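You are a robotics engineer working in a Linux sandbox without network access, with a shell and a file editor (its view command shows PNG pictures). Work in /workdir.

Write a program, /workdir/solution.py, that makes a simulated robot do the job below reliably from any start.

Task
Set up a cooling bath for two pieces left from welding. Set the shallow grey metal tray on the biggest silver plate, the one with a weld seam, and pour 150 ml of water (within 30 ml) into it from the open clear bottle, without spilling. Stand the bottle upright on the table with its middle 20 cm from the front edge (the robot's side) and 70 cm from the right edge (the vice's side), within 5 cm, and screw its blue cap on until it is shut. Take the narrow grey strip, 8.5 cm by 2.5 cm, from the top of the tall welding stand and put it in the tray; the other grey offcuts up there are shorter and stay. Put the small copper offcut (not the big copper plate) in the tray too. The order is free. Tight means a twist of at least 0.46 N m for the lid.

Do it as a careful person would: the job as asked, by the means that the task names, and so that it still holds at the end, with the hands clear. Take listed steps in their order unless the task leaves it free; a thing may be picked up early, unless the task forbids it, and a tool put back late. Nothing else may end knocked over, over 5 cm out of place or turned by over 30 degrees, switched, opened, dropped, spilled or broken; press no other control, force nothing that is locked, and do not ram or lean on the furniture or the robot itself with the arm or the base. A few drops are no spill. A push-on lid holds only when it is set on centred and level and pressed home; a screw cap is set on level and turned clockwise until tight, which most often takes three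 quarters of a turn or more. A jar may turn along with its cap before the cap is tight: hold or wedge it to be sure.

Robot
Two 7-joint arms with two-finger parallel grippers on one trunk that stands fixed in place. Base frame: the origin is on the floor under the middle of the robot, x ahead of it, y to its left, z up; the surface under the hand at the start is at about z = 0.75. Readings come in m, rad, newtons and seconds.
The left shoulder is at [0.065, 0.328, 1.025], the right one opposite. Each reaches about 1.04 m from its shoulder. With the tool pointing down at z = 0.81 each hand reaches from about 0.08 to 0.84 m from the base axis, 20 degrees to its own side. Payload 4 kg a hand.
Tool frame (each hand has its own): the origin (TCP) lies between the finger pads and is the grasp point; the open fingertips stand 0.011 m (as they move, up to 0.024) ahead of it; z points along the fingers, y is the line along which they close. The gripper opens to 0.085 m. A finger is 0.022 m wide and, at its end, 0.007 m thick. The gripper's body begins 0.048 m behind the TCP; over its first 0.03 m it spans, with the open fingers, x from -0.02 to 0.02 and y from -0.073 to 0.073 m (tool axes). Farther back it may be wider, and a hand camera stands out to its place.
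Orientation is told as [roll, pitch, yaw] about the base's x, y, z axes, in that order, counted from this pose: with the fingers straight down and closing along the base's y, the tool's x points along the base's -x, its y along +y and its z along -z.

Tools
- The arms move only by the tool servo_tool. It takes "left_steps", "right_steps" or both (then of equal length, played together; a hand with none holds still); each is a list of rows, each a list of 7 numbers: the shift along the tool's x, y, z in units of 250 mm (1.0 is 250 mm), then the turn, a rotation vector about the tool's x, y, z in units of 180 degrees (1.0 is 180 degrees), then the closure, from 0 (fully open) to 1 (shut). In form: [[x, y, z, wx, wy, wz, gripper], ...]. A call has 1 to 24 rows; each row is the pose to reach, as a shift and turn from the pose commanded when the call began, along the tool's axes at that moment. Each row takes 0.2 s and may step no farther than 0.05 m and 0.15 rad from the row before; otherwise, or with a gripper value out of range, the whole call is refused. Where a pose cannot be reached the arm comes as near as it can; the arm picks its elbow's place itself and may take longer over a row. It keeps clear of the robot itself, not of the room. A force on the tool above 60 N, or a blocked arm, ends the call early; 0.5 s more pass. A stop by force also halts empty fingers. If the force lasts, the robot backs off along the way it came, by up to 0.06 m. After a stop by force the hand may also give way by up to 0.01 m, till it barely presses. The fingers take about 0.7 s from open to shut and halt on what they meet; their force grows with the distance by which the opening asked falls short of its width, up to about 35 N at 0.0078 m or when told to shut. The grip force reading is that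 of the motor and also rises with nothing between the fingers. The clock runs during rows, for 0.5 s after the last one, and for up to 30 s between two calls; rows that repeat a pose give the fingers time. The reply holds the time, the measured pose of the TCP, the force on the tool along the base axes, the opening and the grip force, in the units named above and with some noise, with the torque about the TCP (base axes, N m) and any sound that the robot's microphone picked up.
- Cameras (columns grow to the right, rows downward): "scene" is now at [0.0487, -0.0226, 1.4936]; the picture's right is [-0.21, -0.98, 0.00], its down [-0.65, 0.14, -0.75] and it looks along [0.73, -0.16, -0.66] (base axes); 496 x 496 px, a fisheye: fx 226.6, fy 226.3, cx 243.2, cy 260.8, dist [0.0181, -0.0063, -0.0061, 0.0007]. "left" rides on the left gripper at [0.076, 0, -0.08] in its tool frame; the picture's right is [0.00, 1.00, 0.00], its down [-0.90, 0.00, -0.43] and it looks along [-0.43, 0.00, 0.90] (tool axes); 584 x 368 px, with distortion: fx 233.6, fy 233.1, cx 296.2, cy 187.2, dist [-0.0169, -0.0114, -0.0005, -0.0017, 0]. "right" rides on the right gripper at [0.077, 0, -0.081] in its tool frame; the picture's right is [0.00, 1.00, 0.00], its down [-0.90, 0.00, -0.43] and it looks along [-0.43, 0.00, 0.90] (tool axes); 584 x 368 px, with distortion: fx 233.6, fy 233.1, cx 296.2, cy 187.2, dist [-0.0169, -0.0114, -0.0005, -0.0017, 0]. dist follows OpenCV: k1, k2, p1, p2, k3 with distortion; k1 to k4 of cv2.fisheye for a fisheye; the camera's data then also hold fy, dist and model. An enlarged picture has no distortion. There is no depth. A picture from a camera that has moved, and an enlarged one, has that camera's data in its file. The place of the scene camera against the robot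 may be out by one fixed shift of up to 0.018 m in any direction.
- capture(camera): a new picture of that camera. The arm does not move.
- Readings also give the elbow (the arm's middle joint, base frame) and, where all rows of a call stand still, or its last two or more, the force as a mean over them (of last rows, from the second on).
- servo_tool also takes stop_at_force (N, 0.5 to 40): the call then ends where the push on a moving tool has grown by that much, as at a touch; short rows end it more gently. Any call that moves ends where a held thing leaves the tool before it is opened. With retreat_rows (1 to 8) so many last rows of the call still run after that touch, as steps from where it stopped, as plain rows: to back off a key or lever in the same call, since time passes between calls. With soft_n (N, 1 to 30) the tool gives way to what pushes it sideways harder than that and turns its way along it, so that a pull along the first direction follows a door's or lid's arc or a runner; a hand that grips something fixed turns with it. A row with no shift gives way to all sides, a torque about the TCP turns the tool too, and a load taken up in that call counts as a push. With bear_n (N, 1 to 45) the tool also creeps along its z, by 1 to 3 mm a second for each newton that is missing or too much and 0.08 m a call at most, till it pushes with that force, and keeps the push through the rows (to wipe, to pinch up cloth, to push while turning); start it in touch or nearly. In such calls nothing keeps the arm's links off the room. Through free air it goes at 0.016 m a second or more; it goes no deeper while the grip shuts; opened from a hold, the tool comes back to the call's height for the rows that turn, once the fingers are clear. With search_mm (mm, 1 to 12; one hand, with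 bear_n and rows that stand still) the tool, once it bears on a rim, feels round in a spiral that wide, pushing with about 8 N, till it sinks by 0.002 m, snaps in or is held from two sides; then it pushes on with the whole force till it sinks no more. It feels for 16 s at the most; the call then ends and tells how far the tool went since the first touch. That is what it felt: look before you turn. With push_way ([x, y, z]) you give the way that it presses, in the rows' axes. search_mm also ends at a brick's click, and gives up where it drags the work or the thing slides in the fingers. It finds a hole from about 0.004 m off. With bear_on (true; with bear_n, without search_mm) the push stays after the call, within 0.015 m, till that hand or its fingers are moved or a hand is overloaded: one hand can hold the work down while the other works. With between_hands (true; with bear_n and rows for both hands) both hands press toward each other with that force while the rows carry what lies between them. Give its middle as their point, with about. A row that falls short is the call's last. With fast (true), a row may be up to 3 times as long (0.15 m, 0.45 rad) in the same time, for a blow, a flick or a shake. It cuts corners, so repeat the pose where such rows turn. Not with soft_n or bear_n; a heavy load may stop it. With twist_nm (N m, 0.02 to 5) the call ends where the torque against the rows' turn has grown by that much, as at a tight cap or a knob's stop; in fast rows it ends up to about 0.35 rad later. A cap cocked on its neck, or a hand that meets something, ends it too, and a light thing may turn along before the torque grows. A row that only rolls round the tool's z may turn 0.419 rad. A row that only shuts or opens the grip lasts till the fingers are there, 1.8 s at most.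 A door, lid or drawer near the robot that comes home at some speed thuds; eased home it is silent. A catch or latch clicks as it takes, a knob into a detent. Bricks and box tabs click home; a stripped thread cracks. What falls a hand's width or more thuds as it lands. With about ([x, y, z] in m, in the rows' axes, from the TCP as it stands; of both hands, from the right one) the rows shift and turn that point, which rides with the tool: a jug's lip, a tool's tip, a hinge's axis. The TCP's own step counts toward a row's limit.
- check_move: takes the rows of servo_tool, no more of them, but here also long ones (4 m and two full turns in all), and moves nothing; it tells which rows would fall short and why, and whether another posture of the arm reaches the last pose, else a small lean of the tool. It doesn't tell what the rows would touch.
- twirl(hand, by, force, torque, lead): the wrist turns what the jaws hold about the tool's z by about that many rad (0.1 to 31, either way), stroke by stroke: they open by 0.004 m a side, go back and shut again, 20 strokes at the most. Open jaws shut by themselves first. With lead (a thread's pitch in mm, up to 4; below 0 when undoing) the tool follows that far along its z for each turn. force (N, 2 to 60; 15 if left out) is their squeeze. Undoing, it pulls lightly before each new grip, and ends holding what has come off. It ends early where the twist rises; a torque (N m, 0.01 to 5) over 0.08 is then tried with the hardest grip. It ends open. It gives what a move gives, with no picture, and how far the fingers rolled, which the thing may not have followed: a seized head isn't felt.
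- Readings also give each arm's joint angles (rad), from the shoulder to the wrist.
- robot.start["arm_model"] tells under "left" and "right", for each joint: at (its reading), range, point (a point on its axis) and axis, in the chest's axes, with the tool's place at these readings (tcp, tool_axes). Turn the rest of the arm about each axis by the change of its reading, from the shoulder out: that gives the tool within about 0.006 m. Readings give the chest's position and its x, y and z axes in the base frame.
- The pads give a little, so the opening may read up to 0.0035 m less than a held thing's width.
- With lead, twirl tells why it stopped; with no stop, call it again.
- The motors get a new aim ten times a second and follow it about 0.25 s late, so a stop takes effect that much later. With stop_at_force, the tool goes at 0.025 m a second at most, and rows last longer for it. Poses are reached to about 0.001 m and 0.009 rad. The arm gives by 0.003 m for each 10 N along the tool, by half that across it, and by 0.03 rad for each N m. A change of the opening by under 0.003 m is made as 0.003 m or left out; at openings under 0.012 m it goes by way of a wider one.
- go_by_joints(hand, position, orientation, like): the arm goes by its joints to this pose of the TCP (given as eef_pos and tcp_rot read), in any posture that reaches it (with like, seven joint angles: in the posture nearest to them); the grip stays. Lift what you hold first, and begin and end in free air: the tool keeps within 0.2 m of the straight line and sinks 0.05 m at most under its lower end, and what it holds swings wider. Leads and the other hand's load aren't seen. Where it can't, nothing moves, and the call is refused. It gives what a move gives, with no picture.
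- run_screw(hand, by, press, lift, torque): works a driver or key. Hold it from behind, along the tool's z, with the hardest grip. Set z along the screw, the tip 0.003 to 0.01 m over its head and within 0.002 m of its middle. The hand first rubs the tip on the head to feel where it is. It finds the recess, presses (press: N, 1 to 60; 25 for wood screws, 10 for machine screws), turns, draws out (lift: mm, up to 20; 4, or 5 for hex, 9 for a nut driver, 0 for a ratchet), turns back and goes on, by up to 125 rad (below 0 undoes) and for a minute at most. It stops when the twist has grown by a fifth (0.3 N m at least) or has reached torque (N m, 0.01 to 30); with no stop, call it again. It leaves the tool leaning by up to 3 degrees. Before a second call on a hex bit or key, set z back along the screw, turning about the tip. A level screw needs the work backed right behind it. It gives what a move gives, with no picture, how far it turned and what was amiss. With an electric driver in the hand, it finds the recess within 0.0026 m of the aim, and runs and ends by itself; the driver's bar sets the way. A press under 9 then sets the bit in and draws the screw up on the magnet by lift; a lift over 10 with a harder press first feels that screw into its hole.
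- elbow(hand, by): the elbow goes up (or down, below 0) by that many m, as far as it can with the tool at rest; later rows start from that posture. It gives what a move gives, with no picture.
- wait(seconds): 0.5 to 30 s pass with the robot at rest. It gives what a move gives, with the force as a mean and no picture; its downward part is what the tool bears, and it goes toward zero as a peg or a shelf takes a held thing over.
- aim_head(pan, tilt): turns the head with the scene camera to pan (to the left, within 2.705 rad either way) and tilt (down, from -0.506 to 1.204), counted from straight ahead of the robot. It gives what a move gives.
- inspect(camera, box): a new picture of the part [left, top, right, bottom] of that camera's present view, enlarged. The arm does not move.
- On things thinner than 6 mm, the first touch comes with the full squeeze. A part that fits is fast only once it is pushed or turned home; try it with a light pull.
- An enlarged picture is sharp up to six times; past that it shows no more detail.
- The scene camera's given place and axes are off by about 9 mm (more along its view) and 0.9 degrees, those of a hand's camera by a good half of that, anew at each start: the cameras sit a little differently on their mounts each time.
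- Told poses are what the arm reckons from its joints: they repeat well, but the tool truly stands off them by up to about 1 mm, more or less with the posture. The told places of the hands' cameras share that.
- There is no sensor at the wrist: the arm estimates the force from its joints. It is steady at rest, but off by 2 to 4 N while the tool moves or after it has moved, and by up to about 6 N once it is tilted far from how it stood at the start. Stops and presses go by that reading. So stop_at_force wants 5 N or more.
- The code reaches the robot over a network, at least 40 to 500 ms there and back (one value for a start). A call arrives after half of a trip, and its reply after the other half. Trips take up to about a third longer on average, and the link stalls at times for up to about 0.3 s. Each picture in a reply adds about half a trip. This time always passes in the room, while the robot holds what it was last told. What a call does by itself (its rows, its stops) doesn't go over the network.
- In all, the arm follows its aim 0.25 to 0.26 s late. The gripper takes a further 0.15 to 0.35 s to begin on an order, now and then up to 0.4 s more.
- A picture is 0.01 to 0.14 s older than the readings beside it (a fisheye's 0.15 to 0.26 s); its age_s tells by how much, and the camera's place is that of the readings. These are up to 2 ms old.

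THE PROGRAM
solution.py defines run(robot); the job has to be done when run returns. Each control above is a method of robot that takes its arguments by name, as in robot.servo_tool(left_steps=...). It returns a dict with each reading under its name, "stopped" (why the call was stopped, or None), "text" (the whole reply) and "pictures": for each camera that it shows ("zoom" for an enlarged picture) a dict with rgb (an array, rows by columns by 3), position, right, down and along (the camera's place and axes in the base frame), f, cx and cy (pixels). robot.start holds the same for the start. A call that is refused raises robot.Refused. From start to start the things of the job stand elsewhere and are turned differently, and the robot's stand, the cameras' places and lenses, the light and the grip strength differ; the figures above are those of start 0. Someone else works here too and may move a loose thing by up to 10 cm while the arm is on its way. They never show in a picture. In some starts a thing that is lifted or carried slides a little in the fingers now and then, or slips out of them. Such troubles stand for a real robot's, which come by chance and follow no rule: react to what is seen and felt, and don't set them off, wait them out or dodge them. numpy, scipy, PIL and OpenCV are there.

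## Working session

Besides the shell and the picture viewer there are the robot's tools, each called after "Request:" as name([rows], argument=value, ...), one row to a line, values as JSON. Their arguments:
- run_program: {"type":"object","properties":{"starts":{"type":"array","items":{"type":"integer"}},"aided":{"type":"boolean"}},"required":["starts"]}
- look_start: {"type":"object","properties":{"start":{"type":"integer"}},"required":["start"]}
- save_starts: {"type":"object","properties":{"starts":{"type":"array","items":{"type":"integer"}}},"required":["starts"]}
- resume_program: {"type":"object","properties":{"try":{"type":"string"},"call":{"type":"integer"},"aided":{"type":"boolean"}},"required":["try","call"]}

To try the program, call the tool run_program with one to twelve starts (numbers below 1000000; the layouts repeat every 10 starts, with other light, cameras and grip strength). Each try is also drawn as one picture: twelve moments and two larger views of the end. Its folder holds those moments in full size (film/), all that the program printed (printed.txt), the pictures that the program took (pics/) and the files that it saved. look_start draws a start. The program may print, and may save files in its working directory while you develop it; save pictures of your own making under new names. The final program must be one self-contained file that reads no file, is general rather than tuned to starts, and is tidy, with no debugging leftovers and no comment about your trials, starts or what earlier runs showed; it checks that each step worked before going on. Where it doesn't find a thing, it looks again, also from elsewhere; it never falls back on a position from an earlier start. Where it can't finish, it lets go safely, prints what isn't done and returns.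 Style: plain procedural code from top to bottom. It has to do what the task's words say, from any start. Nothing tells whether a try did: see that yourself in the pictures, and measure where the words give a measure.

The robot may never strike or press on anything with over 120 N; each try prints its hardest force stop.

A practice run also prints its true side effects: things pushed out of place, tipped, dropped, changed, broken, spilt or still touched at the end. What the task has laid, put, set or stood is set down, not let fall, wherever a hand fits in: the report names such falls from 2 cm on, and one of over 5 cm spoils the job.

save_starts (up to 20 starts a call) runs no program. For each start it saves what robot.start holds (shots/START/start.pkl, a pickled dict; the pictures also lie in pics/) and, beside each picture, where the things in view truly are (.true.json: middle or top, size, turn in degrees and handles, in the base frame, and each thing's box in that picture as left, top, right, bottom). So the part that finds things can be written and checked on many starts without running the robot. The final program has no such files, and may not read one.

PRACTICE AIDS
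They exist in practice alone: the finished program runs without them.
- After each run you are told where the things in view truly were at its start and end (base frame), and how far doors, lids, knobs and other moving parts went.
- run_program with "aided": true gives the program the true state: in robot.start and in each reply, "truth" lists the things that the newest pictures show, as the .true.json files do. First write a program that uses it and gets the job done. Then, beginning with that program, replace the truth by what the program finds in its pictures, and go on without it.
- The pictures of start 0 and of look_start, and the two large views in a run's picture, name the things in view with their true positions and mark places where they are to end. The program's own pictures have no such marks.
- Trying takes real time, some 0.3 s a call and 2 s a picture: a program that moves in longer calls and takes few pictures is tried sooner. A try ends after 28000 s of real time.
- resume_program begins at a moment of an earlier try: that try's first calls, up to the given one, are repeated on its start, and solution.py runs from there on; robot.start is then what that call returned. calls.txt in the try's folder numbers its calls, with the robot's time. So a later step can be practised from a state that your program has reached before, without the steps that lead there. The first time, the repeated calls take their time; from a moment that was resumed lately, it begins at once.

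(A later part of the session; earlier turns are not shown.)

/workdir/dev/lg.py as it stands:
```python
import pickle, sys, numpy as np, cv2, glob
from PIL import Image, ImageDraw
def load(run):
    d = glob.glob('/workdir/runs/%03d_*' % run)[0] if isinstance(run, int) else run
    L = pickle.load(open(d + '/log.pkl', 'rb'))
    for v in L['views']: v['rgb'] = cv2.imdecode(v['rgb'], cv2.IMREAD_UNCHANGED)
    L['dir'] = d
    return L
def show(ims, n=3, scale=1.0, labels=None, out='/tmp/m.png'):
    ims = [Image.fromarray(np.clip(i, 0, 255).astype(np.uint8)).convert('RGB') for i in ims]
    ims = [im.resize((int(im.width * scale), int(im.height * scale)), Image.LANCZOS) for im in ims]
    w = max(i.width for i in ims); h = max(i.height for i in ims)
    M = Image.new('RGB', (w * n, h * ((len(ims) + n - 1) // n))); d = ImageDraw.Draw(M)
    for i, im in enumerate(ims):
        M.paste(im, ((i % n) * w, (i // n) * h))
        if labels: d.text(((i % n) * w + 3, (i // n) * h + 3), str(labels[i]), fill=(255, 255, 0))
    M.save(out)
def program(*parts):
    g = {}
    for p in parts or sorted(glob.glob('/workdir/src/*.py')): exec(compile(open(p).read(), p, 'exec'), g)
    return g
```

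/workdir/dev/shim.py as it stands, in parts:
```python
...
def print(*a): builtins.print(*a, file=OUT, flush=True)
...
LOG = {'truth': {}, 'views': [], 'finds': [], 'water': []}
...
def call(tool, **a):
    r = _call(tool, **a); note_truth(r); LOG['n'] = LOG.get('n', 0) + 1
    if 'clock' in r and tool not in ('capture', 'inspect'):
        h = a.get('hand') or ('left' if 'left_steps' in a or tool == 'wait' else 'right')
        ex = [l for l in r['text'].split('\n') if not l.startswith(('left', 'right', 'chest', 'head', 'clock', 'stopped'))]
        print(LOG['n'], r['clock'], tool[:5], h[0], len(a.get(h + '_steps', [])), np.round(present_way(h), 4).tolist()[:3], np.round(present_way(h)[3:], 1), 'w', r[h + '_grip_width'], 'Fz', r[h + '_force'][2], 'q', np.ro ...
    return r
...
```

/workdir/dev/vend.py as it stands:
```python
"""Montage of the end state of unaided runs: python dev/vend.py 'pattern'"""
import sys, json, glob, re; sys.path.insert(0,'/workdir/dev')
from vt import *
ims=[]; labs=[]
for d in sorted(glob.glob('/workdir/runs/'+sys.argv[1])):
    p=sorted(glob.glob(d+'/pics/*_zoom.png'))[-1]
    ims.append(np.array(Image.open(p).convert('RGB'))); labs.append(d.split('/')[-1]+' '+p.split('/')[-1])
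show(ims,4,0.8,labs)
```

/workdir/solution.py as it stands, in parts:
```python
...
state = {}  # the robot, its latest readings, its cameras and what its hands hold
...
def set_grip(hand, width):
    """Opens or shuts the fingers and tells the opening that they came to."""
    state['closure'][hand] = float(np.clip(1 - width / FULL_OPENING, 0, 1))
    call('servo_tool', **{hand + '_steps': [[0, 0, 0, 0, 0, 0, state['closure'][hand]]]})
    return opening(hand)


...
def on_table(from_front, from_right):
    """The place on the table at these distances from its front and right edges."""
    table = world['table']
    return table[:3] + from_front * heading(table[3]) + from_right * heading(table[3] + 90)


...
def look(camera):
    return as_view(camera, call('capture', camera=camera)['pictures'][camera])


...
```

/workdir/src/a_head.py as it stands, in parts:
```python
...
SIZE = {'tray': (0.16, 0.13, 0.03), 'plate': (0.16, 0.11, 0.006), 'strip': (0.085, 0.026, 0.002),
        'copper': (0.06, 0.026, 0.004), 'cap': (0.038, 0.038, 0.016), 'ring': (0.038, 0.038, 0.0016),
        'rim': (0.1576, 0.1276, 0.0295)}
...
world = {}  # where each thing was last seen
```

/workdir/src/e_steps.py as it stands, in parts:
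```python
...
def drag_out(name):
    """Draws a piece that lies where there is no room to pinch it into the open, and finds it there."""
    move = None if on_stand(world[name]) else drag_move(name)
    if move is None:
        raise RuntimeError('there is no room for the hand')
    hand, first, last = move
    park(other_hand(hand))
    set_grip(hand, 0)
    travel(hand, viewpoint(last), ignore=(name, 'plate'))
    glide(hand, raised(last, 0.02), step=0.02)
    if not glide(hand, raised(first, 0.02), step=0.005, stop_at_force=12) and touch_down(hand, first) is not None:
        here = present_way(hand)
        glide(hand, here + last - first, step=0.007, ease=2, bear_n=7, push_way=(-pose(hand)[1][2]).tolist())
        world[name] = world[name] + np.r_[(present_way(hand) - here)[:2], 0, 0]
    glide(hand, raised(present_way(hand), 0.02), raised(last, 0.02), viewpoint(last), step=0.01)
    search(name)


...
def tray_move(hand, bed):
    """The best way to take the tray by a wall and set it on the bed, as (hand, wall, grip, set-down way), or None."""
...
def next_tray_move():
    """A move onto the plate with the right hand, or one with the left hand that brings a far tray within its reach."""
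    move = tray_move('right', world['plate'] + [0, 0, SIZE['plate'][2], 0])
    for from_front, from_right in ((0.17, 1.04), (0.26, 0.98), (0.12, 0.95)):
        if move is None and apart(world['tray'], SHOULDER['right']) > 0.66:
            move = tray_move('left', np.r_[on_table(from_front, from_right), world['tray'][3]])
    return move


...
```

```bash
cd /workdir && grep -H "truth [0-9.]* plate" runs/*/log.txt | cut -c1-110 | head -20; echo; python - <<'E'
import glob,re
import numpy as np
for f in sorted(glob.glob('/workdir/runs/*/log.txt')):
    L=open(f,errors='ignore').read().split('\n'); seen={}
    started={'tray':False,'bottle':False,'copper':False,'cap':False,'strip':False}
    for l in L:
        if l.startswith('>> set_tray_down'): started['tray']=True
        if l.startswith(">> lay_in_tray") and 'copper' in l: started['copper']=True
        if l.startswith(">> lay_in_tray") and 'strip' in l: started['strip']=True
        if 'neck' in l: started['bottle']=True
        if l.startswith('<< fetch_cap'): started['cap']=True
        m=re.match(r'\s+truth (\S+) (\w+) \[(.*)\]',l)
        if m and m[2] in started and not started[m[2]] and m[2] not in seen:
            z=float(m[3].split(',')[2])
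            if (m[2]=='cap' and z>.77) : continue
            seen[m[2]]=1; print(f.split('/')[-2], m[1], m[2], m[3], end=' | ')
E
```

```text
010_start11 196.7 bottle 0.39, -0.207, 0.888 | 010_start12 265.0 bottle 0.345, 0.032, 0.887 | 010_start12 550.3 cap 0.305, -0.274, 0.758 | 010_start13 194.4 bottle 0.408, -0.153, 0.887 | 010_start13 396.9 cap 0.326, -0.675, 0.758 | 010_start14 227.4 bottle 0.243, -0.074, 0.871 | 010_start15 181.0 bottle 0.459, -0.098, 0.888 | 010_start16 113.6 copper 0.281, -0.134, 0.752 | 010_start16 229.7 bottle 0.452, -0.023, 0.888 | 010_start17 232.2 bottle 0.44, -0.023, 0.859 | 010_start18 129.0 copper 0.259, -0.224, 0.752 | 010_start19 256.6 bottle 0.453, -0.018, 0.886 | 016_start22 200.1 tray 0.372, 0.269, 0.765 | 018_start36 108.4 bottle 0.45, -0.023, 0.859 | 019_start40 105.1 strip 0.622, 0.295, 1.161 | 019_start40 224.9 bottle 0.359, -0.191, 0.859 | 019_start40 381.5 cap 0.422, -0.322, 0.758 | 019_start41 101.5 strip 0.672, 0.295, 1.161 | 019_start41 183.5 tray 0.334, 0.082, 0.765 | 019_start42 146.7 copper 0.298, -0.092, 0.752 | 019_start45 108.0 strip 0.622, 0.245, 1.161 | 019_start47 107.1 strip 0.672, 0.295, 1.161 | 019_start47 144.5 copper 0.28, -0.216, 0.752 | 019_start47 208.2 tray 0.389, 0.251, 0.765 | 019_start49 151.1 copper 0.308, -0.141, 0.752 | 020_start11 108.1 strip 0.672, 0.295, 1.161 | 020_start11 196.0 tray 0.333, 0.083, 0.765 | 020_start12 98.6 strip 0.622, 0.345, 1.161 | 020_start12 139.0 copper 0.321, -0.072, 0.752 | 020_start12 220.7 tray 0.372, 0.269, 0.765 | 020_start14 161.1 copper 0.359, -0.322, 0.752 | 020_start15 137.3 copper 0.229, -0.153, 0.752 | 020_start16 104.1 strip 0.622, 0.345, 1.161 | 020_start17 115.6 strip 0.672, 0.295, 1.161 | 020_start17 211.9 tray 0.389, 0.251, 0.765 | 020_start17 267.4 bottle 0.44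, -0.025, 0.859 | 024_start51 117.1 strip 0.672, 0.295, 1.161 | 024_start54 99.3 strip 0.622, 0.295, 1.161 | 027_start60 109.5 strip 0.622, 0.295, 1.161 | 027_start61 99.3 strip 0.672, 0.295, 1.161 | 027_start62 112.7 strip 0.622, 0.348, 1.21 | 027_start64 109.7 strip 0.622, 0.295, 1.21 | 028_start70 314.6 tray 0.373, 0.017, 0.765 | 028_start71 102.1 strip 0.672, 0.295, 1.161 | 028_start71 303.5 tray 0.334, 0.082, 0.765 | 028_start75 102.8 strip 0.622, 0.245, 1.161 | 028_start75 280.6 copper 0.229, -0.153, 0.752 | 028_start75 313.2 tray 0.286, 0.081, 0.765 | 028_start76 228.5 tray 0.427, 0.285, 0.765 | 028_start77 320.8 tray 0.391, 0.255, 0.765 | 
```

```bash
cd /workdir && export OMP_NUM_THREADS=1; cp src/e_steps.py /tmp/e_before.py; python - <<'E'
p='src/e_steps.py'; s=open(p).read()
old='''    move = tray_move('right', world['plate'] + [0, 0, SIZE['plate'][2], 0])
'''
new='''    move = None
    for aside in (0.0, 0.012, -0.012):
        move = move or tray_move('right', world['plate'] + [0, aside, SIZE['plate'][2], 0])
'''
assert old in s
open(p,'w').write(s.replace(old,new))
E
python dev/fake.py shift "[14]" | cut -c1-300;  python dev/fake.py shift "[s+50*k for k in (1,2) for s in range(4,50,5)]" | cut -c1-300
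```

```text
('shift', 2, 14) True plate 140 calls 382 s cpu 3 ml 142 off 0.030 search s,lay_in_t l s,lay_in_t l c,set_tray r,stand_bo,stand_bo [] []
bad 0 of 1
('shift', 7, 89) False plate 273 calls 673 s cpu 5 ml 141 off 0.057 search s,lay_in_t l s,lay_in_t l c,set_tray r,stand_bo,stand_bo,stand_bo,stand_bo,let_go_s,RuntimeError('there is no room at its place') place_bottle:872,stand_bo,stand_bo,stand_bo,let_go_s,RuntimeError('there is no room at its plac
bad 1 of 20
```

```bash
cd /workdir && cat src/*.py dev/shim.py dev/test_place.py > solution.py && python -m py_compile solution.py
```

```text
(no output)
```

Request:
run_program(starts=[80,81,82,84,85,88], aided=true)

```text
start 80: the program ran to its end; ended at 262 s after 115 calls; force stops 0; side effects: none; picture: runs/029_start80/film.png
truly, at the start (base frame, m): sample tray middle [0.374, 0.015, 0.765], turned -153.0 degrees; welded sample plate middle [0.542, -0.24, 0.753], turned -111.0 degrees; water bottle middle [0.356, -0.188, 0.859], turned 102.0 degrees; welding table middle [0.947, -0.126, 0.375], turned -90.0 degrees; run-off strip middle [0.622, 0.297, 1.161], turned -90.0 degrees; copper offcut middle [0.233, -0.048, 0.752], turned -21.0 degrees; stainless shim middle [0.617, 0.375, 1.161], turned -76.0 degrees; air valve middle [0.44, 0.441, 0.814], turned to 0.0 degrees (shut 0.0, open 90.0); steel offcut middle [0.715, 0.307, 1.162], turned -86.0 degrees; lid middle [0.42, -0.32, 0.758], turned -90.0 degrees; jig lever middle [0.33, 0.551, 0.819], turned to 0.0 degrees (shut 0.0, open 90.0); steel offcut middle [0.775, 0.314, 1.161], turned -88.0 degrees; scouring pad middle [0.56, -0.39, 0.761]
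truly, at the end (base frame, m): sample tray middle [0.374, 0.015, 0.765], turned -153.0 degrees; welded sample plate middle [0.542, -0.24, 0.753], turned -111.0 degrees; water bottle middle [0.356, -0.188, 0.859], turned 102.0 degrees; welding table middle [0.947, -0.126, 0.375], turned -90.0 degrees; run-off strip middle [0.365, 0.035, 0.755], turned -63.0 degrees; copper offcut middle [0.233, -0.048, 0.752], turned -21.0 degrees; 3 mm test coupon middle [0.6, -0.005, 0.751], turned -88.0 degrees; 3 mm test coupon middle [0.6, 0.065, 0.751], turned -93.0 degrees; 3 mm test coupon middle [0.6, 0.135, 0.751], turned -89.0 degrees; lid middle [0.42, -0.32, 0.758], turned -90.0 degrees; marker pen middle [0.54, -0.57, 0.759], turned -75.0 degrees; 1.5 mm test coupon middle [0.715, -0.005, 0.751], turned -91.0 degrees; 1.5 mm test coupon middle [0.715, 0.065, 0.751], turned -87.0 degrees; scouring pad middle [0.56, -0.39, 0.761]; 1.5 mm test coupon middle [0.715, 0.135, 0.751], turned -92.0 degrees; air valve middle [0.44, 0.441, 0.814], turned to 0.0 degrees (shut 0.0, open 90.0)
truly, parts that move: air valve turns from 0 (shut) to 90 (open) degrees: 0 at the start, 0 to 0 on the way, 0 at the end; jig lever turns from 0 (shut) to 90 (open) degrees: 0 at the start, 0 to 0 on the way, 0 at the end; vice screw handle turns from 0 (shut) to 2448 (open) degrees: 0 at the start, 0 to 0 on the way, 0 at the end; vice jaw slides from 0 (shut) to 34 (open) mm: 0 at the start, 0 to 0 on the way, 0 at the end
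placed at 0.44 1.17 52
fetched strip [0.365 0.035 0.755] 260.9

start 81: the program ran to its end; ended at 246 s after 104 calls; force stops 0; side effects: none; picture: runs/029_start81/film.png
truly, at the start (base frame, m): sample tray middle [0.331, 0.083, 0.765], turned 64.0 degrees; welded sample plate middle [0.695, -0.24, 0.753], turned 89.0 degrees; water bottle middle [0.39, -0.207, 0.859], turned -127.0 degrees; welding table middle [0.997, -0.126, 0.375], turned -90.0 degrees; run-off strip middle [0.672, 0.297, 1.161], turned -90.0 degrees; copper offcut middle [0.282, -0.067, 0.752], turned -12.0 degrees; stainless shim middle [0.667, 0.375, 1.161], turned -76.0 degrees; air valve middle [0.49, 0.441, 0.814], turned to 0.0 degrees (shut 0.0, open 90.0); jig lever middle [0.38, 0.551, 0.819], turned to 0.0 degrees (shut 0.0, open 90.0); lid middle [0.47, -0.32, 0.758], turned -90.0 degrees; steel offcut middle [0.765, 0.307, 1.162], turned -86.0 degrees; scouring pad middle [0.61, -0.39, 0.761]
truly, at the end (base frame, m): sample tray middle [0.331, 0.083, 0.765], turned 64.0 degrees; welded sample plate middle [0.695, -0.24, 0.753], turned 89.0 degrees; water bottle middle [0.39, -0.207, 0.859], turned -127.0 degrees; welding table middle [0.997, -0.126, 0.375], turned -90.0 degrees; run-off strip middle [0.334, 0.082, 0.755], turned -23.0 degrees; copper offcut middle [0.282, -0.067, 0.752], turned -12.0 degrees; stainless shim middle [0.667, 0.375, 1.161], turned -76.0 degrees; air valve middle [0.49, 0.441, 0.814], turned to 0.0 degrees (shut 0.0, open 90.0); jig lever middle [0.38, 0.551, 0.819], turned to 0.0 degrees (shut 0.0, open 90.0); lid middle [0.47, -0.32, 0.758], turned -90.0 degrees; marker pen middle [0.59, -0.57, 0.759],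 turned -75.0 degrees; steel offcut middle [0.765, 0.307, 1.162], turned -86.0 degrees; scouring pad middle [0.61, -0.39, 0.761]
truly, parts that move: air valve turns from 0 (shut) to 90 (open) degrees: 0 at the start, 0 to 0 on the way, 0 at the end; jig lever turns from 0 (shut) to 90 (open) degrees: 0 at the start, 0 to 0 on the way, 0 at the end; vice screw handle turns from 0 (shut) to 2448 (open) degrees: 0 at the start, 0 to 0 on the way, 0 at the end; vice jaw slides from 0 (shut) to 34 (open) mm: 0 at the start, 0 to 0 on the way, 0 at the end
placed at 0.48 1.18 62
fetched strip [0.334 0.082 0.755] 245.6

start 82: the program ran to its end; ended at 320 s after 136 calls; force stops 0; side effects: none; picture: runs/029_start82/film.png
truly, at the start (base frame, m): sample tray middle [0.373, 0.271, 0.765], turned 2.0 degrees; welded sample plate middle [0.564, -0.179, 0.753], turned -3.0 degrees; water bottle middle [0.344, 0.033, 0.859], turned 4.0 degrees; welding table middle [0.947, -0.076, 0.375], turned -90.0 degrees; run-off strip middle [0.622, 0.347, 1.161], turned -90.0 degrees; copper offcut middle [0.319, -0.071, 0.752], turned -34.0 degrees; stainless shim middle [0.617, 0.425, 1.161], turned -76.0 degrees; steel offcut middle [0.715, 0.357, 1.162], turned -86.0 degrees; air valve middle [0.44, 0.491, 0.814], turned to 0.0 degrees (shut 0.0, open 90.0); lid middle [0.42, -0.27, 0.758], turned -90.0 degrees; steel offcut middle [0.775, 0.364, 1.161], turned -88.0 degrees; jig lever middle [0.33, 0.601, 0.819], turned to 0.0 degrees (shut 0.0, open 90.0); scouring pad middle [0.56, -0.34, 0.761]; marker pen middle [0.54, -0.52, 0.759], turned -75.0 degrees
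truly, at the end (base frame, m): sample tray middle [0.373, 0.271, 0.765], turned 2.0 degrees; welded sample plate middle [0.564, -0.179, 0.753], turned -3.0 degrees; water bottle middle [0.344, 0.033, 0.859], turned 4.0 degrees; welding table middle [0.947, -0.076, 0.375], turned -90.0 degrees; run-off strip middle [0.401, 0.275, 0.755], turned 1.0 degrees; copper offcut middle [0.319, -0.071, 0.752], turned -34.0 degrees; 3 mm test coupon middle [0.6, 0.185, 0.751], turned -89.0 degrees; air valve middle [0.44, 0.491, 0.814], turned to 0.0 degrees (shut 0.0, open 90.0); stainless shim middle [0.617, 0.425, 1.161], turned -76.0 degrees; 3 mm test coupon middle [0.6, 0.115, 0.751], turned -93.0 degrees; 3 mm test coupon middle [0.6, 0.045, 0.751], turned -88.0 degrees; 1.5 mm test coupon middle [0.715, 0.185, 0.751], turned -92.0 degrees; 1.5 mm test coupon middle [0.715, 0.115, 0.751], turned -87.0 degrees; steel offcut middle [0.715, 0.357, 1.162], turned -86.0 degrees; jig lever middle [0.33, 0.601, 0.819], turned to 0.0 degrees (shut 0.0, open 90.0); steel offcut middle [0.775, 0.364, 1.161], turned -88.0 degrees
truly, parts that move: air valve turns from 0 (shut) to 90 (open) degrees: 0 at the start, 0 to 0 on the way, 0 at the end; jig lever turns from 0 (shut) to 90 (open) degrees: 0 at the start, 0 to 0 on the way, 0 at the end; vice screw handle turns from 0 (shut) to 2448 (open) degrees: 0 at the start, 0 to 0 on the way, 0 at the end; vice jaw slides from 0 (shut) to 34 (open) mm: 0 at the start, 0 to 0 on the way, 0 at the end; locating dowel slides from 0 (shut) to 12 (open) mm: 0 at the start, 0 to 0 on the way, 0 at the end
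placed at 0.43 1.15 103
fetched strip [0.401 0.275 0.755] 319.1

start 84: the program ran to its end; ended at 206 s after 94 calls; force stops 0; side effects: none; picture: runs/029_start84/film.png
truly, at the start (base frame, m): sample tray middle [0.271, 0.131, 0.765], turned 52.0 degrees; welded sample plate middle [0.673, -0.181, 0.753], turned 100.0 degrees; water bottle middle [0.243, -0.073, 0.859], turned 21.0 degrees; welding table middle [0.947, -0.126, 0.375], turned -90.0 degrees; run-off strip middle [0.622, 0.297, 1.161], turned -90.0 degrees; copper offcut middle [0.357, -0.322, 0.752], turned 9.0 degrees; stainless shim middle [0.617, 0.375, 1.161], turned -76.0 degrees; air valve middle [0.44, 0.441, 0.814], turned to 0.0 degrees (shut 0.0, open 90.0); steel offcut middle [0.715, 0.307, 1.162], turned -86.0 degrees; lid middle [0.42, -0.32, 0.758], turned -90.0 degrees; jig lever middle [0.33, 0.551, 0.819], turned to 0.0 degrees (shut 0.0, open 90.0); steel offcut middle [0.775, 0.314, 1.161], turned -88.0 degrees; scouring pad middle [0.56, -0.39, 0.761]
truly, at the end (base frame, m): sample tray middle [0.271, 0.131, 0.765], turned 51.0 degrees; welded sample plate middle [0.673, -0.181, 0.753], turned 100.0 degrees; water bottle middle [0.243, -0.073, 0.859], turned 21.0 degrees; welding table middle [0.947, -0.126, 0.375], turned -90.0 degrees; run-off strip middle [0.255, 0.145, 0.755], turned -38.0 degrees; copper offcut middle [0.357, -0.322, 0.752], turned 9.0 degrees; 3 mm test coupon middle [0.6, 0.135, 0.751], turned -89.0 degrees; 3 mm test coupon middle [0.6, 0.065, 0.751], turned -93.0 degrees; marker pen middle [0.54, -0.57, 0.759], turned -75.0 degrees; lid middle [0.42, -0.32, 0.758], turned -90.0 degrees; 3 mm test coupon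 middle [0.6, -0.005, 0.751], turned -88.0 degrees; scouring pad middle [0.56, -0.39, 0.761]; steel block middle [0.66, -0.39, 0.775], turned -85.0 degrees
truly, parts that move: air valve turns from 0 (shut) to 90 (open) degrees: 0 at the start, 0 to 0 on the way, 0 at the end; jig lever turns from 0 (shut) to 90 (open) degrees: 0 at the start, 0 to 0 on the way, 0 at the end; vice screw handle turns from 0 (shut) to 2448 (open) degrees: 0 at the start, 0 to 0 on the way, 0 at the end; vice jaw slides from 0 (shut) to 34 (open) mm: 0 at the start, 0 to 0 on the way, 0 at the end
placed at 0.46 1.20 73
fetched strip [0.255 0.145 0.755] 205.4

start 85: the program ran to its end; ended at 224 s after 94 calls; force stops 0; side effects: none; picture: runs/029_start85/film.png
truly, at the start (base frame, m): sample tray middle [0.287, 0.083, 0.765], turned 152.0 degrees; welded sample plate middle [0.652, -0.192, 0.753], turned 84.0 degrees; water bottle middle [0.459, -0.098, 0.859], turned -99.0 degrees; welding table middle [0.947, -0.176, 0.375], turned -90.0 degrees; run-off strip middle [0.622, 0.247, 1.161], turned -90.0 degrees; copper offcut middle [0.231, -0.152, 0.752], turned 24.0 degrees; stainless shim middle [0.617, 0.325, 1.161], turned -76.0 degrees; air valve middle [0.44, 0.391, 0.814], turned to 0.0 degrees (shut 0.0, open 90.0); steel offcut middle [0.715, 0.257, 1.162], turned -86.0 degrees; jig lever middle [0.33, 0.501, 0.819], turned to 0.0 degrees (shut 0.0, open 90.0); lid middle [0.42, -0.37, 0.758], turned -90.0 degrees; steel offcut middle [0.775, 0.264, 1.161], turned -88.0 degrees; scouring pad middle [0.56, -0.44, 0.761]
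truly, at the end (base frame, m): sample tray middle [0.287, 0.083, 0.765], turned 152.0 degrees; welded sample plate middle [0.652, -0.192, 0.753], turned 84.0 degrees; water bottle middle [0.459, -0.098, 0.859], turned -99.0 degrees; welding table middle [0.947, -0.176, 0.375], turned -90.0 degrees; run-off strip middle [0.297, 0.102, 0.755], turned 62.0 degrees; copper offcut middle [0.231, -0.152, 0.752], turned 24.0 degrees; stainless shim middle [0.617, 0.325, 1.161], turned -76.0 degrees; 3 mm test coupon middle [0.6, 0.085, 0.751], turned -89.0 degrees; 3 mm test coupon middle [0.6, 0.015, 0.751], turned -93.0 degrees; air valve middle [0.44, 0.391, 0.814], turned to 0.0 degrees (shut 0.0, open 90.0); 3 mm test coupon middle [0.6, -0.055, 0.751], turned -88.0 degrees; jig lever middle [0.33, 0.501, 0.819], turned to 0.0 degrees (shut 0.0, open 90.0); steel offcut middle [0.715, 0.257, 1.162], turned -86.0 degrees; 1.5 mm test coupon middle [0.715, 0.085, 0.751], turned -92.0 degrees; 1.5 mm test coupon middle [0.715, 0.015, 0.751], turned -87.0 degrees; 1.5 mm test coupon middle [0.715, -0.055, 0.751], turned -91.0 degrees
truly, parts that move: air valve turns from 0 (shut) to 90 (open) degrees: 0 at the start, 0 to 0 on the way, 0 at the end; jig lever turns from 0 (shut) to 90 (open) degrees: 0 at the start, 0 to 0 on the way, 0 at the end; vice screw handle turns from 0 (shut) to 2448 (open) degrees: 0 at the start, 0 to 0 on the way, 0 at the end; vice jaw slides from 0 (shut) to 34 (open) mm: 0 at the start, 0 to 0 on the way, 0 at the end
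placed at 0.45 1.20 81
fetched strip [0.297 0.102 0.755] 223.6

start 88: the program ran to its end; ended at 196 s after 95 calls; force stops 0; side effects: none; picture: runs/029_start88/film.png
truly, at the start (base frame, m): sample tray middle [0.316, 0.179, 0.765], turned 126.0 degrees; welded sample plate middle [0.529, -0.193, 0.753], turned -89.0 degrees; water bottle middle [0.265, -0.069, 0.859], turned -24.0 degrees; welding table middle [0.947, -0.076, 0.375], turned -90.0 degrees; run-off strip middle [0.622, 0.347, 1.161], turned -90.0 degrees; copper offcut middle [0.227, -0.166, 0.752], turned -142.0 degrees; stainless shim middle [0.617, 0.425, 1.161], turned -76.0 degrees; steel offcut middle [0.715, 0.357, 1.162], turned -86.0 degrees; air valve middle [0.44, 0.491, 0.814], turned to 0.0 degrees (shut 0.0, open 90.0); lid middle [0.42, -0.27, 0.758], turned -90.0 degrees; steel offcut middle [0.775, 0.364, 1.161], turned -88.0 degrees; jig lever middle [0.33, 0.601, 0.819], turned to 0.0 degrees (shut 0.0, open 90.0); scouring pad middle [0.56, -0.34, 0.761]; marker pen middle [0.54, -0.52, 0.759], turned -75.0 degrees
truly, at the end (base frame, m): sample tray middle [0.316, 0.179, 0.765], turned 126.0 degrees; welded sample plate middle [0.529, -0.193, 0.753], turned -89.0 degrees; water bottle middle [0.265, -0.069, 0.859], turned -24.0 degrees; welding table middle [0.947, -0.076, 0.375], turned -90.0 degrees; run-off strip middle [0.332, 0.16, 0.755], turned -54.0 degrees; copper offcut middle [0.227, -0.166, 0.752], turned -142.0 degrees; 3 mm test coupon middle [0.6, 0.115, 0.751], turned -93.0 degrees; 3 mm test coupon middle [0.6, 0.185, 0.751], turned -89.0 degrees; 3 mm test coupon middle [0.6, 0.045, 0.751], turned -88.0 degrees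; air valve middle [0.44, 0.491, 0.814], turned to 0.0 degrees (shut 0.0, open 90.0); marker pen middle [0.54, -0.52, 0.759], turned -75.0 degrees; lid middle [0.42, -0.27, 0.758], turned -90.0 degrees; scouring pad middle [0.56, -0.34, 0.761]; 1.5 mm test coupon middle [0.715, 0.115, 0.751], turned -87.0 degrees; 1.5 mm test coupon middle [0.715, 0.185, 0.751], turned -92.0 degrees; vice screw handle middle [0.534, -0.779, 0.816], turned to 0.0 degrees (shut 0.0, open 2448.0)
truly, parts that move: air valve turns from 0 (shut) to 90 (open) degrees: 0 at the start, 0 to 0 on the way, 0 at the end; jig lever turns from 0 (shut) to 90 (open) degrees: 0 at the start, 0 to 0 on the way, 0 at the end; vice screw handle turns from 0 (shut) to 2448 (open) degrees: 0 at the start, 0 to 0 on the way, 0 at the end; vice jaw slides from 0 (shut) to 34 (open) mm: 0 at the start, 0 to 0 on the way, 0 at the end
placed at 0.44 1.13 15
fetched strip [0.332 0.16  0.755] 195.6
```

```bash
cd /workdir && export OMP_NUM_THREADS=1; grep -c drag_out runs/029_*/log.txt | tr '\n' ' '; python dev/vml.py '026*' 2>&1 | tail -14; python dev/vend.py '026*'
cat > dev/test_cap.py <<'E'


_follow = follow
DROP = {}
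def follow(hand, poses, **options):
    if state['held'][hand] == 'cap' and not DROP.get('done') and len(poses) > 12:
        k = DROP['rng'].integers(4, len(poses) - 2); DROP['done'] = True
        builtins.print('drop at row', k, 'of', len(poses), np.round(poses[k][0] - on_table(0, 0), 2))
        _follow(hand, poses[:k - 1])
        state['closure'][hand] = 0.5
        _follow(hand, poses[k - 1:k + 2]); set_grip(hand, 0)
        call('wait', seconds=2.0); look('scene'); t = LOG['truth']['cap']; builtins.print('cap', t['centre'], t['tilt'])
        return 'dropped'
    return _follow(hand, poses, **options)
_tighten = tighten_cap
def tighten_cap():
    DROP['n'] = DROP.get('n', 0) + 1
    r = _tighten(); builtins.print('tighten', r)
    if DROP['n'] > 1 and not r: raise SystemExit
    return r
def fetch_piece(name): pass
def move_tray(): pass
def pour(): pass
_run2 = run
def run(robot):
    DROP.clear(); DROP['rng'] = np.random.default_rng(int(robot.start['pictures']['scene']['rgb'].sum()))
    try: _run2(robot)
    except SystemExit: pass
E
cat src/*.py dev/shim.py dev/test_cap.py > solution.py && python -m py_compile solution.py
```

```text
runs/029_start80/log.txt:2 runs/029_start81/log.txt:1 runs/029_start82/log.txt:3 runs/029_start84/log.txt:1 runs/029_start85/log.txt:1 runs/029_start88/log.txt:1 026_start2001 before [np.float64(91.4), np.float64(91.4), np.float64(79.4), np.float64(91.4), np.float64(91.4), np.float64(91.4), np.float64(91.4), np.float64(91.8), np.float64(91.8), np.float64(91.8), np.float64(91.8)] end 58.6 ml 157
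026_start2112 before [np.float64(98.6), np.float64(99.0), np.float64(95.4), np.float64(98.6), np.float64(99.0), np.float64(99.0), np.float64(99.8), np.float64(98.6), np.float64(98.6), np.float64(95.4), np.float64(95.8), np.float64(95.4), np.float64(95.4), np.float64(98.6), np.float64(95.4), np.float64(99.0), np.float64(98.6), np.float64(96.2), np.float64(99.0), np.float64(98.6), np.float64(99.0), np.float64(99.0), np.float64(96.2)] end 65.8 ml 157
026_start2223 before [np.float64(87.8), np.float64(87.8), np.float64(87.4), np.float64(87.4), np.float64(87.8), np.float64(87.4), np.float64(87.8), np.float64(87.8), np.float64(87.4), np.float64(87.4), np.float64(87.8), np.float64(87.8), np.float64(87.4), np.float64(87.8), np.float64(88.2), np.float64(88.2)] end 55.8 ml 153
026_start2334 before [np.float64(79.4), np.float64(78.2), np.float64(78.2), np.float64(79.4), np.float64(78.2), np.float64(78.2), np.float64(78.2), np.float64(78.2), np.float64(77.8), np.float64(79.0), np.float64(79.0), np.float64(79.4), np.float64(79.0), np.float64(78.2), np.float64(77.8), np.float64(78.2)] end 47.8 ml 145
026_start2445 before [np.float64(100.2), np.float64(100.2), np.float64(100.2), np.float64(100.6), np.float64(100.2), np.float64(100.6), np.float64(100.6), np.float64(103.0), np.float64(100.2), np.float64(100.2), np.float64(100.2), np.float64(99.8), np.float64(97.8)] end 67.8 ml 155
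026_start2556 before [np.float64(74.6), np.float64(74.6), np.float64(75.0), np.float64(74.6), np.float64(75.0), np.float64(75.0), np.float64(76.6), np.float64(75.0), np.float64(75.0), np.float64(75.0), np.float64(74.6)] end 41.4 ml 161
026_start2667 before [np.float64(80.6), np.float64(80.6), np.float64(78.6), np.float64(80.6), np.float64(79.4), np.float64(81.4), np.float64(81.4), np.float64(81.0), np.float64(81.4), np.float64(80.6), np.float64(80.6), np.float64(80.2)] end 49.0 ml 151
026_start27183 before [np.float64(96.2), np.float64(96.2), np.float64(96.6), np.float64(96.6), np.float64(96.6), np.float64(96.2), np.float64(96.6), np.float64(96.6), np.float64(96.6), np.float64(96.6), np.float64(96.6), np.float64(96.2)] end 66.6 ml 143
026_start2778 before [np.float64(83.4), np.float64(83.4), np.float64(83.0), np.float64(83.4), np.float64(83.8), np.float64(82.6), np.float64(83.4), np.float64(82.6), np.float64(83.0), np.float64(84.2), np.float64(83.4), np.float64(83.4), np.float64(84.2)] end 44.6 ml 185
026_start2889 before [np.float64(97.4), np.float64(97.4), np.float64(97.0), np.float64(97.0), np.float64(97.0), np.float64(97.0), np.float64(97.0), np.float64(97.8), np.float64(96.6), np.float64(97.0), np.float64(97.0), np.float64(97.0), np.float64(93.8)] end 66.6 ml 145
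026_start2990 before [np.float64(98.2), np.float64(98.2), np.float64(97.4), np.float64(97.8), np.float64(97.8), np.float64(98.6), np.float64(98.6), np.float64(98.6), np.float64(98.2), np.float64(98.2), np.float64(97.8), np.float64(97.8), np.float64(97.8), np.float64(93.8)] end 66.2 ml 152
026_start31415 before [np.float64(94.6), np.float64(94.6), np.float64(94.2), np.float64(94.6), np.float64(95.0), np.float64(95.0), np.float64(94.6), np.float64(94.2), np.float64(94.2), np.float64(94.2), np.float64(91.0)] end 62.6 ml 153
```

View /tmp/m.png

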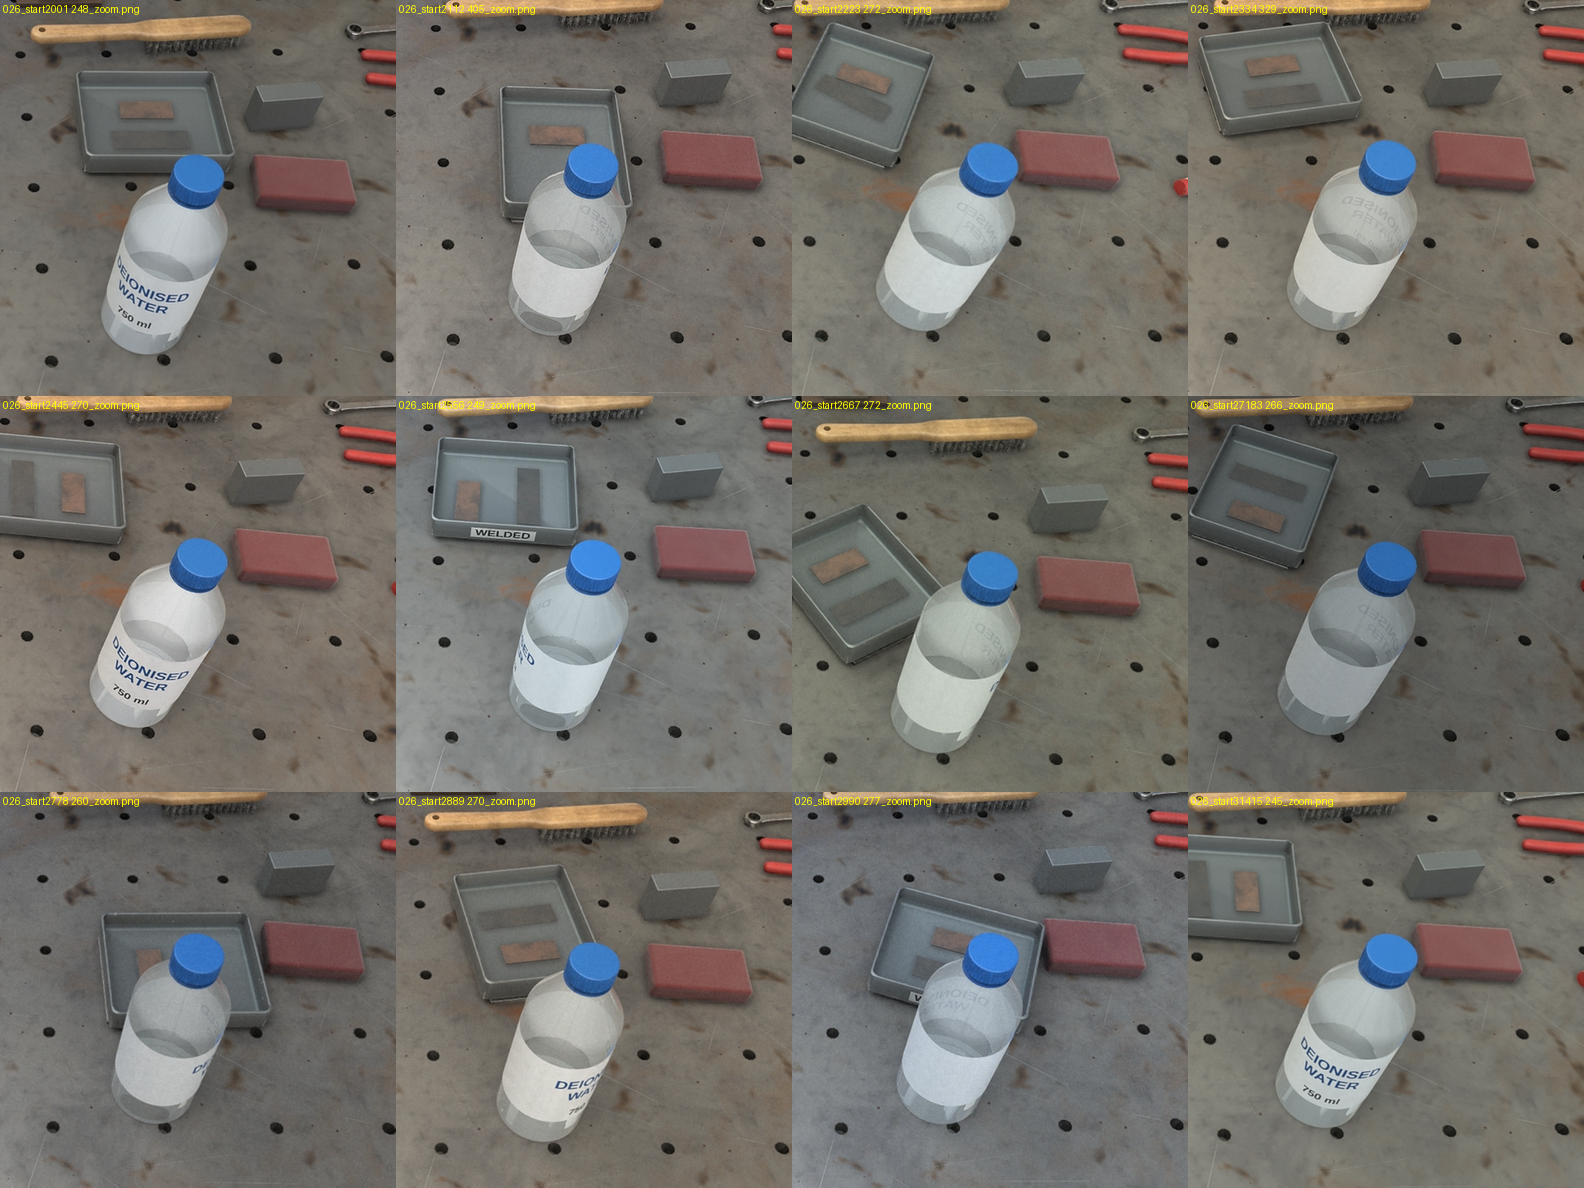

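```bash
cd /workdir && cat dev/vml.py; cat dev/vt.py | head -40; ls runs/026_start2778/pics | grep png | tr '\n' ' '; sed -n 95,175p runs/026_start2778/calls.txt | tr '\n' ';'
```

```text
"""Measures the poured amount in unaided runs from the saved pictures: python dev/vml.py 'pattern'"""
import sys, json, glob, re; sys.path.insert(0,'/workdir/dev')
from vt import *
state['mount fix']={c:np.zeros(6) for c in ('left','right','scene')}
def pic(p):
    j=json.load(open(p[:-3]+'json')); v={k:j[k] for k in ('f','cx','cy','fy','dist','model') if k in j}
    v.update(rgb=np.array(Image.open(p).convert('RGB')),position=np.array(j['position']),camera='scene',robot=np.array([[9,9,9,.01]]),
             axes=Rotation.from_matrix(np.column_stack([j['right'],j['down'],j['along']])).as_matrix(),name=p.split('/')[-1][:3]); return v
levels=np.arange(0.025,0.14,0.0004)
def level(v,capped):
    state['capped']=capped; world.clear()
    c=onto_level(v,np.array(v['rgb'].shape[1::-1])/2.,TABLE+RING_HEIGHT)
    o=max(find_round('bottle',[v],np.r_[c[:2],TABLE,0],(0.08,0.08)),key=lambda o:o[1])
    foot=o[0][:3]; bearing=np.degrees(np.arctan2(*(foot-v['position'])[1::-1]))
    out=np.array([heading(bearing+a) for a in range(-40,41)])*BOTTLE_BORE
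    im,_=sample(v,foot+levels[:,None,None]*UP+out)
    return water_line(v,foot,UP,levels),im,o[1]
def edge(im,lo,hi):
    """Height of the strongest bright-above, dark-below step between lo and hi, allowing a slant."""
    d=ndimage.gaussian_filter(brightness(im),(2,2),order=(1,0))*np.sign(hi-lo); r,c=np.indices(d.shape)
    s=np.max([np.percentile(ndimage.map_coordinates(d,[r+k*(c-40),c],order=1),40,axis=1) for k in np.linspace(-.3,.3,25)],0)
    s[(levels<min(lo,hi))|(levels>max(lo,hi))]=-9; return levels[s.argmax()]*1000
if __name__=='__main__':
  ims=[]; labs=[]
  for d in sorted(glob.glob('/workdir/runs/'+sys.argv[1])):
    zs=[pic(p) for p in sorted(glob.glob(d+'/pics/*_zoom.png'))]
    first=min(i for i,v in enumerate(zs) if v['position'][2]<1.0 and v['axes'][2,2]>-.7 and v['position'][2]>.9)
    ishead=lambda v:v['position'][2]>1.44 and abs(v['position'][1])<.05
    before=[]
    for v in filter(ishead,zs[2:first]):
        r,im,fit=level(v,False)
        if fit>.4: before.append((v['f']*fit,v['name'],im,edge(im,.06,.125)))
    r,ime,fit=level(list(filter(ishead,zs))[-1],True); end=edge(ime,.035,.1)
    start=np.median([b[3] for b in before]); best=min(before,key=lambda b:abs(b[3]-start))
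    print(d.split('/')[-1],'before',[round(b[3],1) for b in before],'end %.1f'%end,'ml %.0f'%((start-end)*ML_PER_METRE/1000),flush=True)
    for im,l,t in ((best[2],best[3],'s'),(ime,end,'e')):
        im=np.clip((im-np.median(im))*3+128,0,255); im[np.abs(levels*1000-l)<.21,:10]=(255,0,0)
        ims.append(im[::-1]); labs.append(d.split('start')[-1]+t)
  show(ims,10,1.6,labs)
import sys, glob, time; sys.path.insert(0, '/workdir/dev')
from lg import *
import os
g = program(*['/workdir/src/' + f for f in sorted(os.listdir('/workdir/src')) if f.endswith('.py')])
globals().update({k: v for k, v in g.items() if k not in ('load', 'show', 'run')})
TRUE = {'sample tray': 'tray', 'welded sample plate': 'plate', 'water bottle': 'bottle', 'run-off strip': 'strip', 'copper offcut': 'copper', 'lid': 'cap', 'welding table': 'table'}
def spot_of(t):
    n = TRUE[t['name']]; yaw = t['yaw'] + (90 if t['size'][1] > t['size'][0] else 0)
    if n == 'table': return np.array([t['centre'][0] - 1.493 / 2, t['centre'][1] - 1.547 / 2, 0.75, 0.0])
    return np.array([*t['centre'][:2], t['centre'][2] - t['size'][2] / 2, yaw], float)
def runs(*pats):
    return [d for p in (pats or ['*']) for d in sorted(glob.glob('/workdir/runs/' + p)) if os.path.exists(d + '/log.pkl')]
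def setup(d, fresh=False):
    L = load(d); world.clear(); state['mount fix'] = {c: np.zeros(6) for c in ('left', 'right', 'scene')}
    f = d + '/fix.pkl'
    if os.path.exists(f) and not fresh: state['mount fix'], L['holes'] = pickle.load(open(f, 'rb'))
    else:
        L['holes'] = calibrate(L['views'][:13]); pickle.dump((state['mount fix'], L['holes']), open(f, 'wb'))
    world['table'] = spot_of(L['views'][0]['truth']['table'])
    state['first views'] = L['views'][:13]; state['capped'] = False
    return L
000_left.png 000_right.png 000_scene.png 010_scene.png 011_left.png 012_right.png 013_zoom.png 014_zoom.png 016_left.png 019_left.png 022_left.png 026_right.png 028_right.png 031_right.png 036_zoom.png 038_zoom.png 039_zoom.png 040_zoom.png 044_left.png 045_zoom.png 054_zoom.png 058_left.png 059_zoom.png 065_left.png 066_zoom.png 067_zoom.png 069_zoom.png 079_right.png 080_zoom.png 089_zoom.png 093_right.png 094_zoom.png 100_right.png 101_zoom.png 102_zoom.png 103_zoom.png 108_right.png 109_zoom.png 115_zoom.png 123_right.png 124_zoom.png 130_zoom.png 136_zoom.png 138_zoom.png 140_zoom.png 142_zoom.png 144_zoom.png 148_left.png 150_left.png 152_left.png 154_left.png 155_zoom.png 159_left.png 160_zoom.png 163_left.png 164_zoom.png 167_left.png 168_zoom.png 171_left.png 180_left.png 181_zoom.png 184_left.png 185_zoom.png 189_left.png 190_zoom.png 193_left.png 194_zoom.png 196_left.png 205_zoom.png 208_left.png 209_zoom.png 212_left.png 213_zoom.png 217_left.png 218_zoom.png 220_zoom.png 222_left.png 226_zoom.png 231_zoom.png 234_zoom.png 237_right.png 238_zoom.png 260_zoom.png 95 230.3 s servo_tool;96 231.6 s servo_tool;97 234.6 s servo_tool;98 236.1 s servo_tool;99 238.1 s servo_tool;100 238.6 s capture;101 239.2 s inspect;102 244.7 s servo_tool;103 246.8 s servo_tool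;104 260.7 s go_by_joints;105 263.4 s servo_tool;106 263.8 s inspect;107 266.2 s servo_tool;108 269.4 s servo_tool;109 273.0 s servo_tool;110 275.3 s servo_tool;111 275.7 s inspect;112 278.6 s servo_tool;113 279.0 s inspect;114 280.9 s servo_tool;115 281.3 s inspect;116 283.2 s servo_tool;117 283.6 s inspect;118 285.9 s servo_tool;119 286.2 s inspect;120 288.8 s servo_tool;121 290.8 s servo_tool;122 291.1 s capture;123 293.8 s servo_tool;124 294.2 s capture;125 298.5 s servo_tool;126 299.0 s capture;127 301.6 s servo_tool;128 301.9 s capture;129 302.7 s inspect;130 304.4 s servo_tool;131 307.3 s wait;132 307.8 s capture;133 308.5 s inspect;134 311.4 s servo_tool;135 314.3 s wait;136 314.7 s capture;137 315.5 s inspect;138 318.4 s servo_tool;139 321.3 s wait;140 321.9 s capture;141 322.6 s inspect;142 326.1 s servo_tool;143 326.5 s capture;144 332.5 s servo_tool;145 338.3 s servo_tool;146 340.0 s servo_tool;147 347.9 s wait;148 353.6 s servo_tool;149 356.1 s servo_tool;150 358.0 s servo_tool;151 358.4 s capture;152 359.1 s inspect;153 360.7 s servo_tool;154 363.6 s wait;155 364.0 s capture;156 364.7 s inspect;157 367.4 s servo_tool;158 370.3 s wait;159 370.6 s capture;160 371.3 s inspect;161 374.2 s servo_tool;162 377.1 s wait;163 377.5 s capture;164 378.2 s inspect;165 381.7 s servo_tool;166 382.1 s capture;167 388.1 s servo_tool;168 393.9 s servo_tool;169 396.2 s servo_tool;170 404.2 s wait;171 409.9 s servo_tool;172 412.7 s servo_tool;173 413.2 s inspect;174 414.9 s servo_tool;175 417.8 s wait;
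```

```bash
cd /workdir && export OMP_NUM_THREADS=1; python dev/vml.py '026_start2778' >/dev/null; cp /tmp/m.png /tmp/m1.png; python - <<'E'
import sys; sys.path.insert(0,'/workdir/dev')
from vt import *
d='/workdir/runs/026_start2778/pics/'
names=['160','164','168','185','190','194','209','213','218','260']
show([np.array(Image.open(d+n+'_zoom.png').convert('RGB')) for n in names],3,0.85,names)
E
```

```text
(no output)
```

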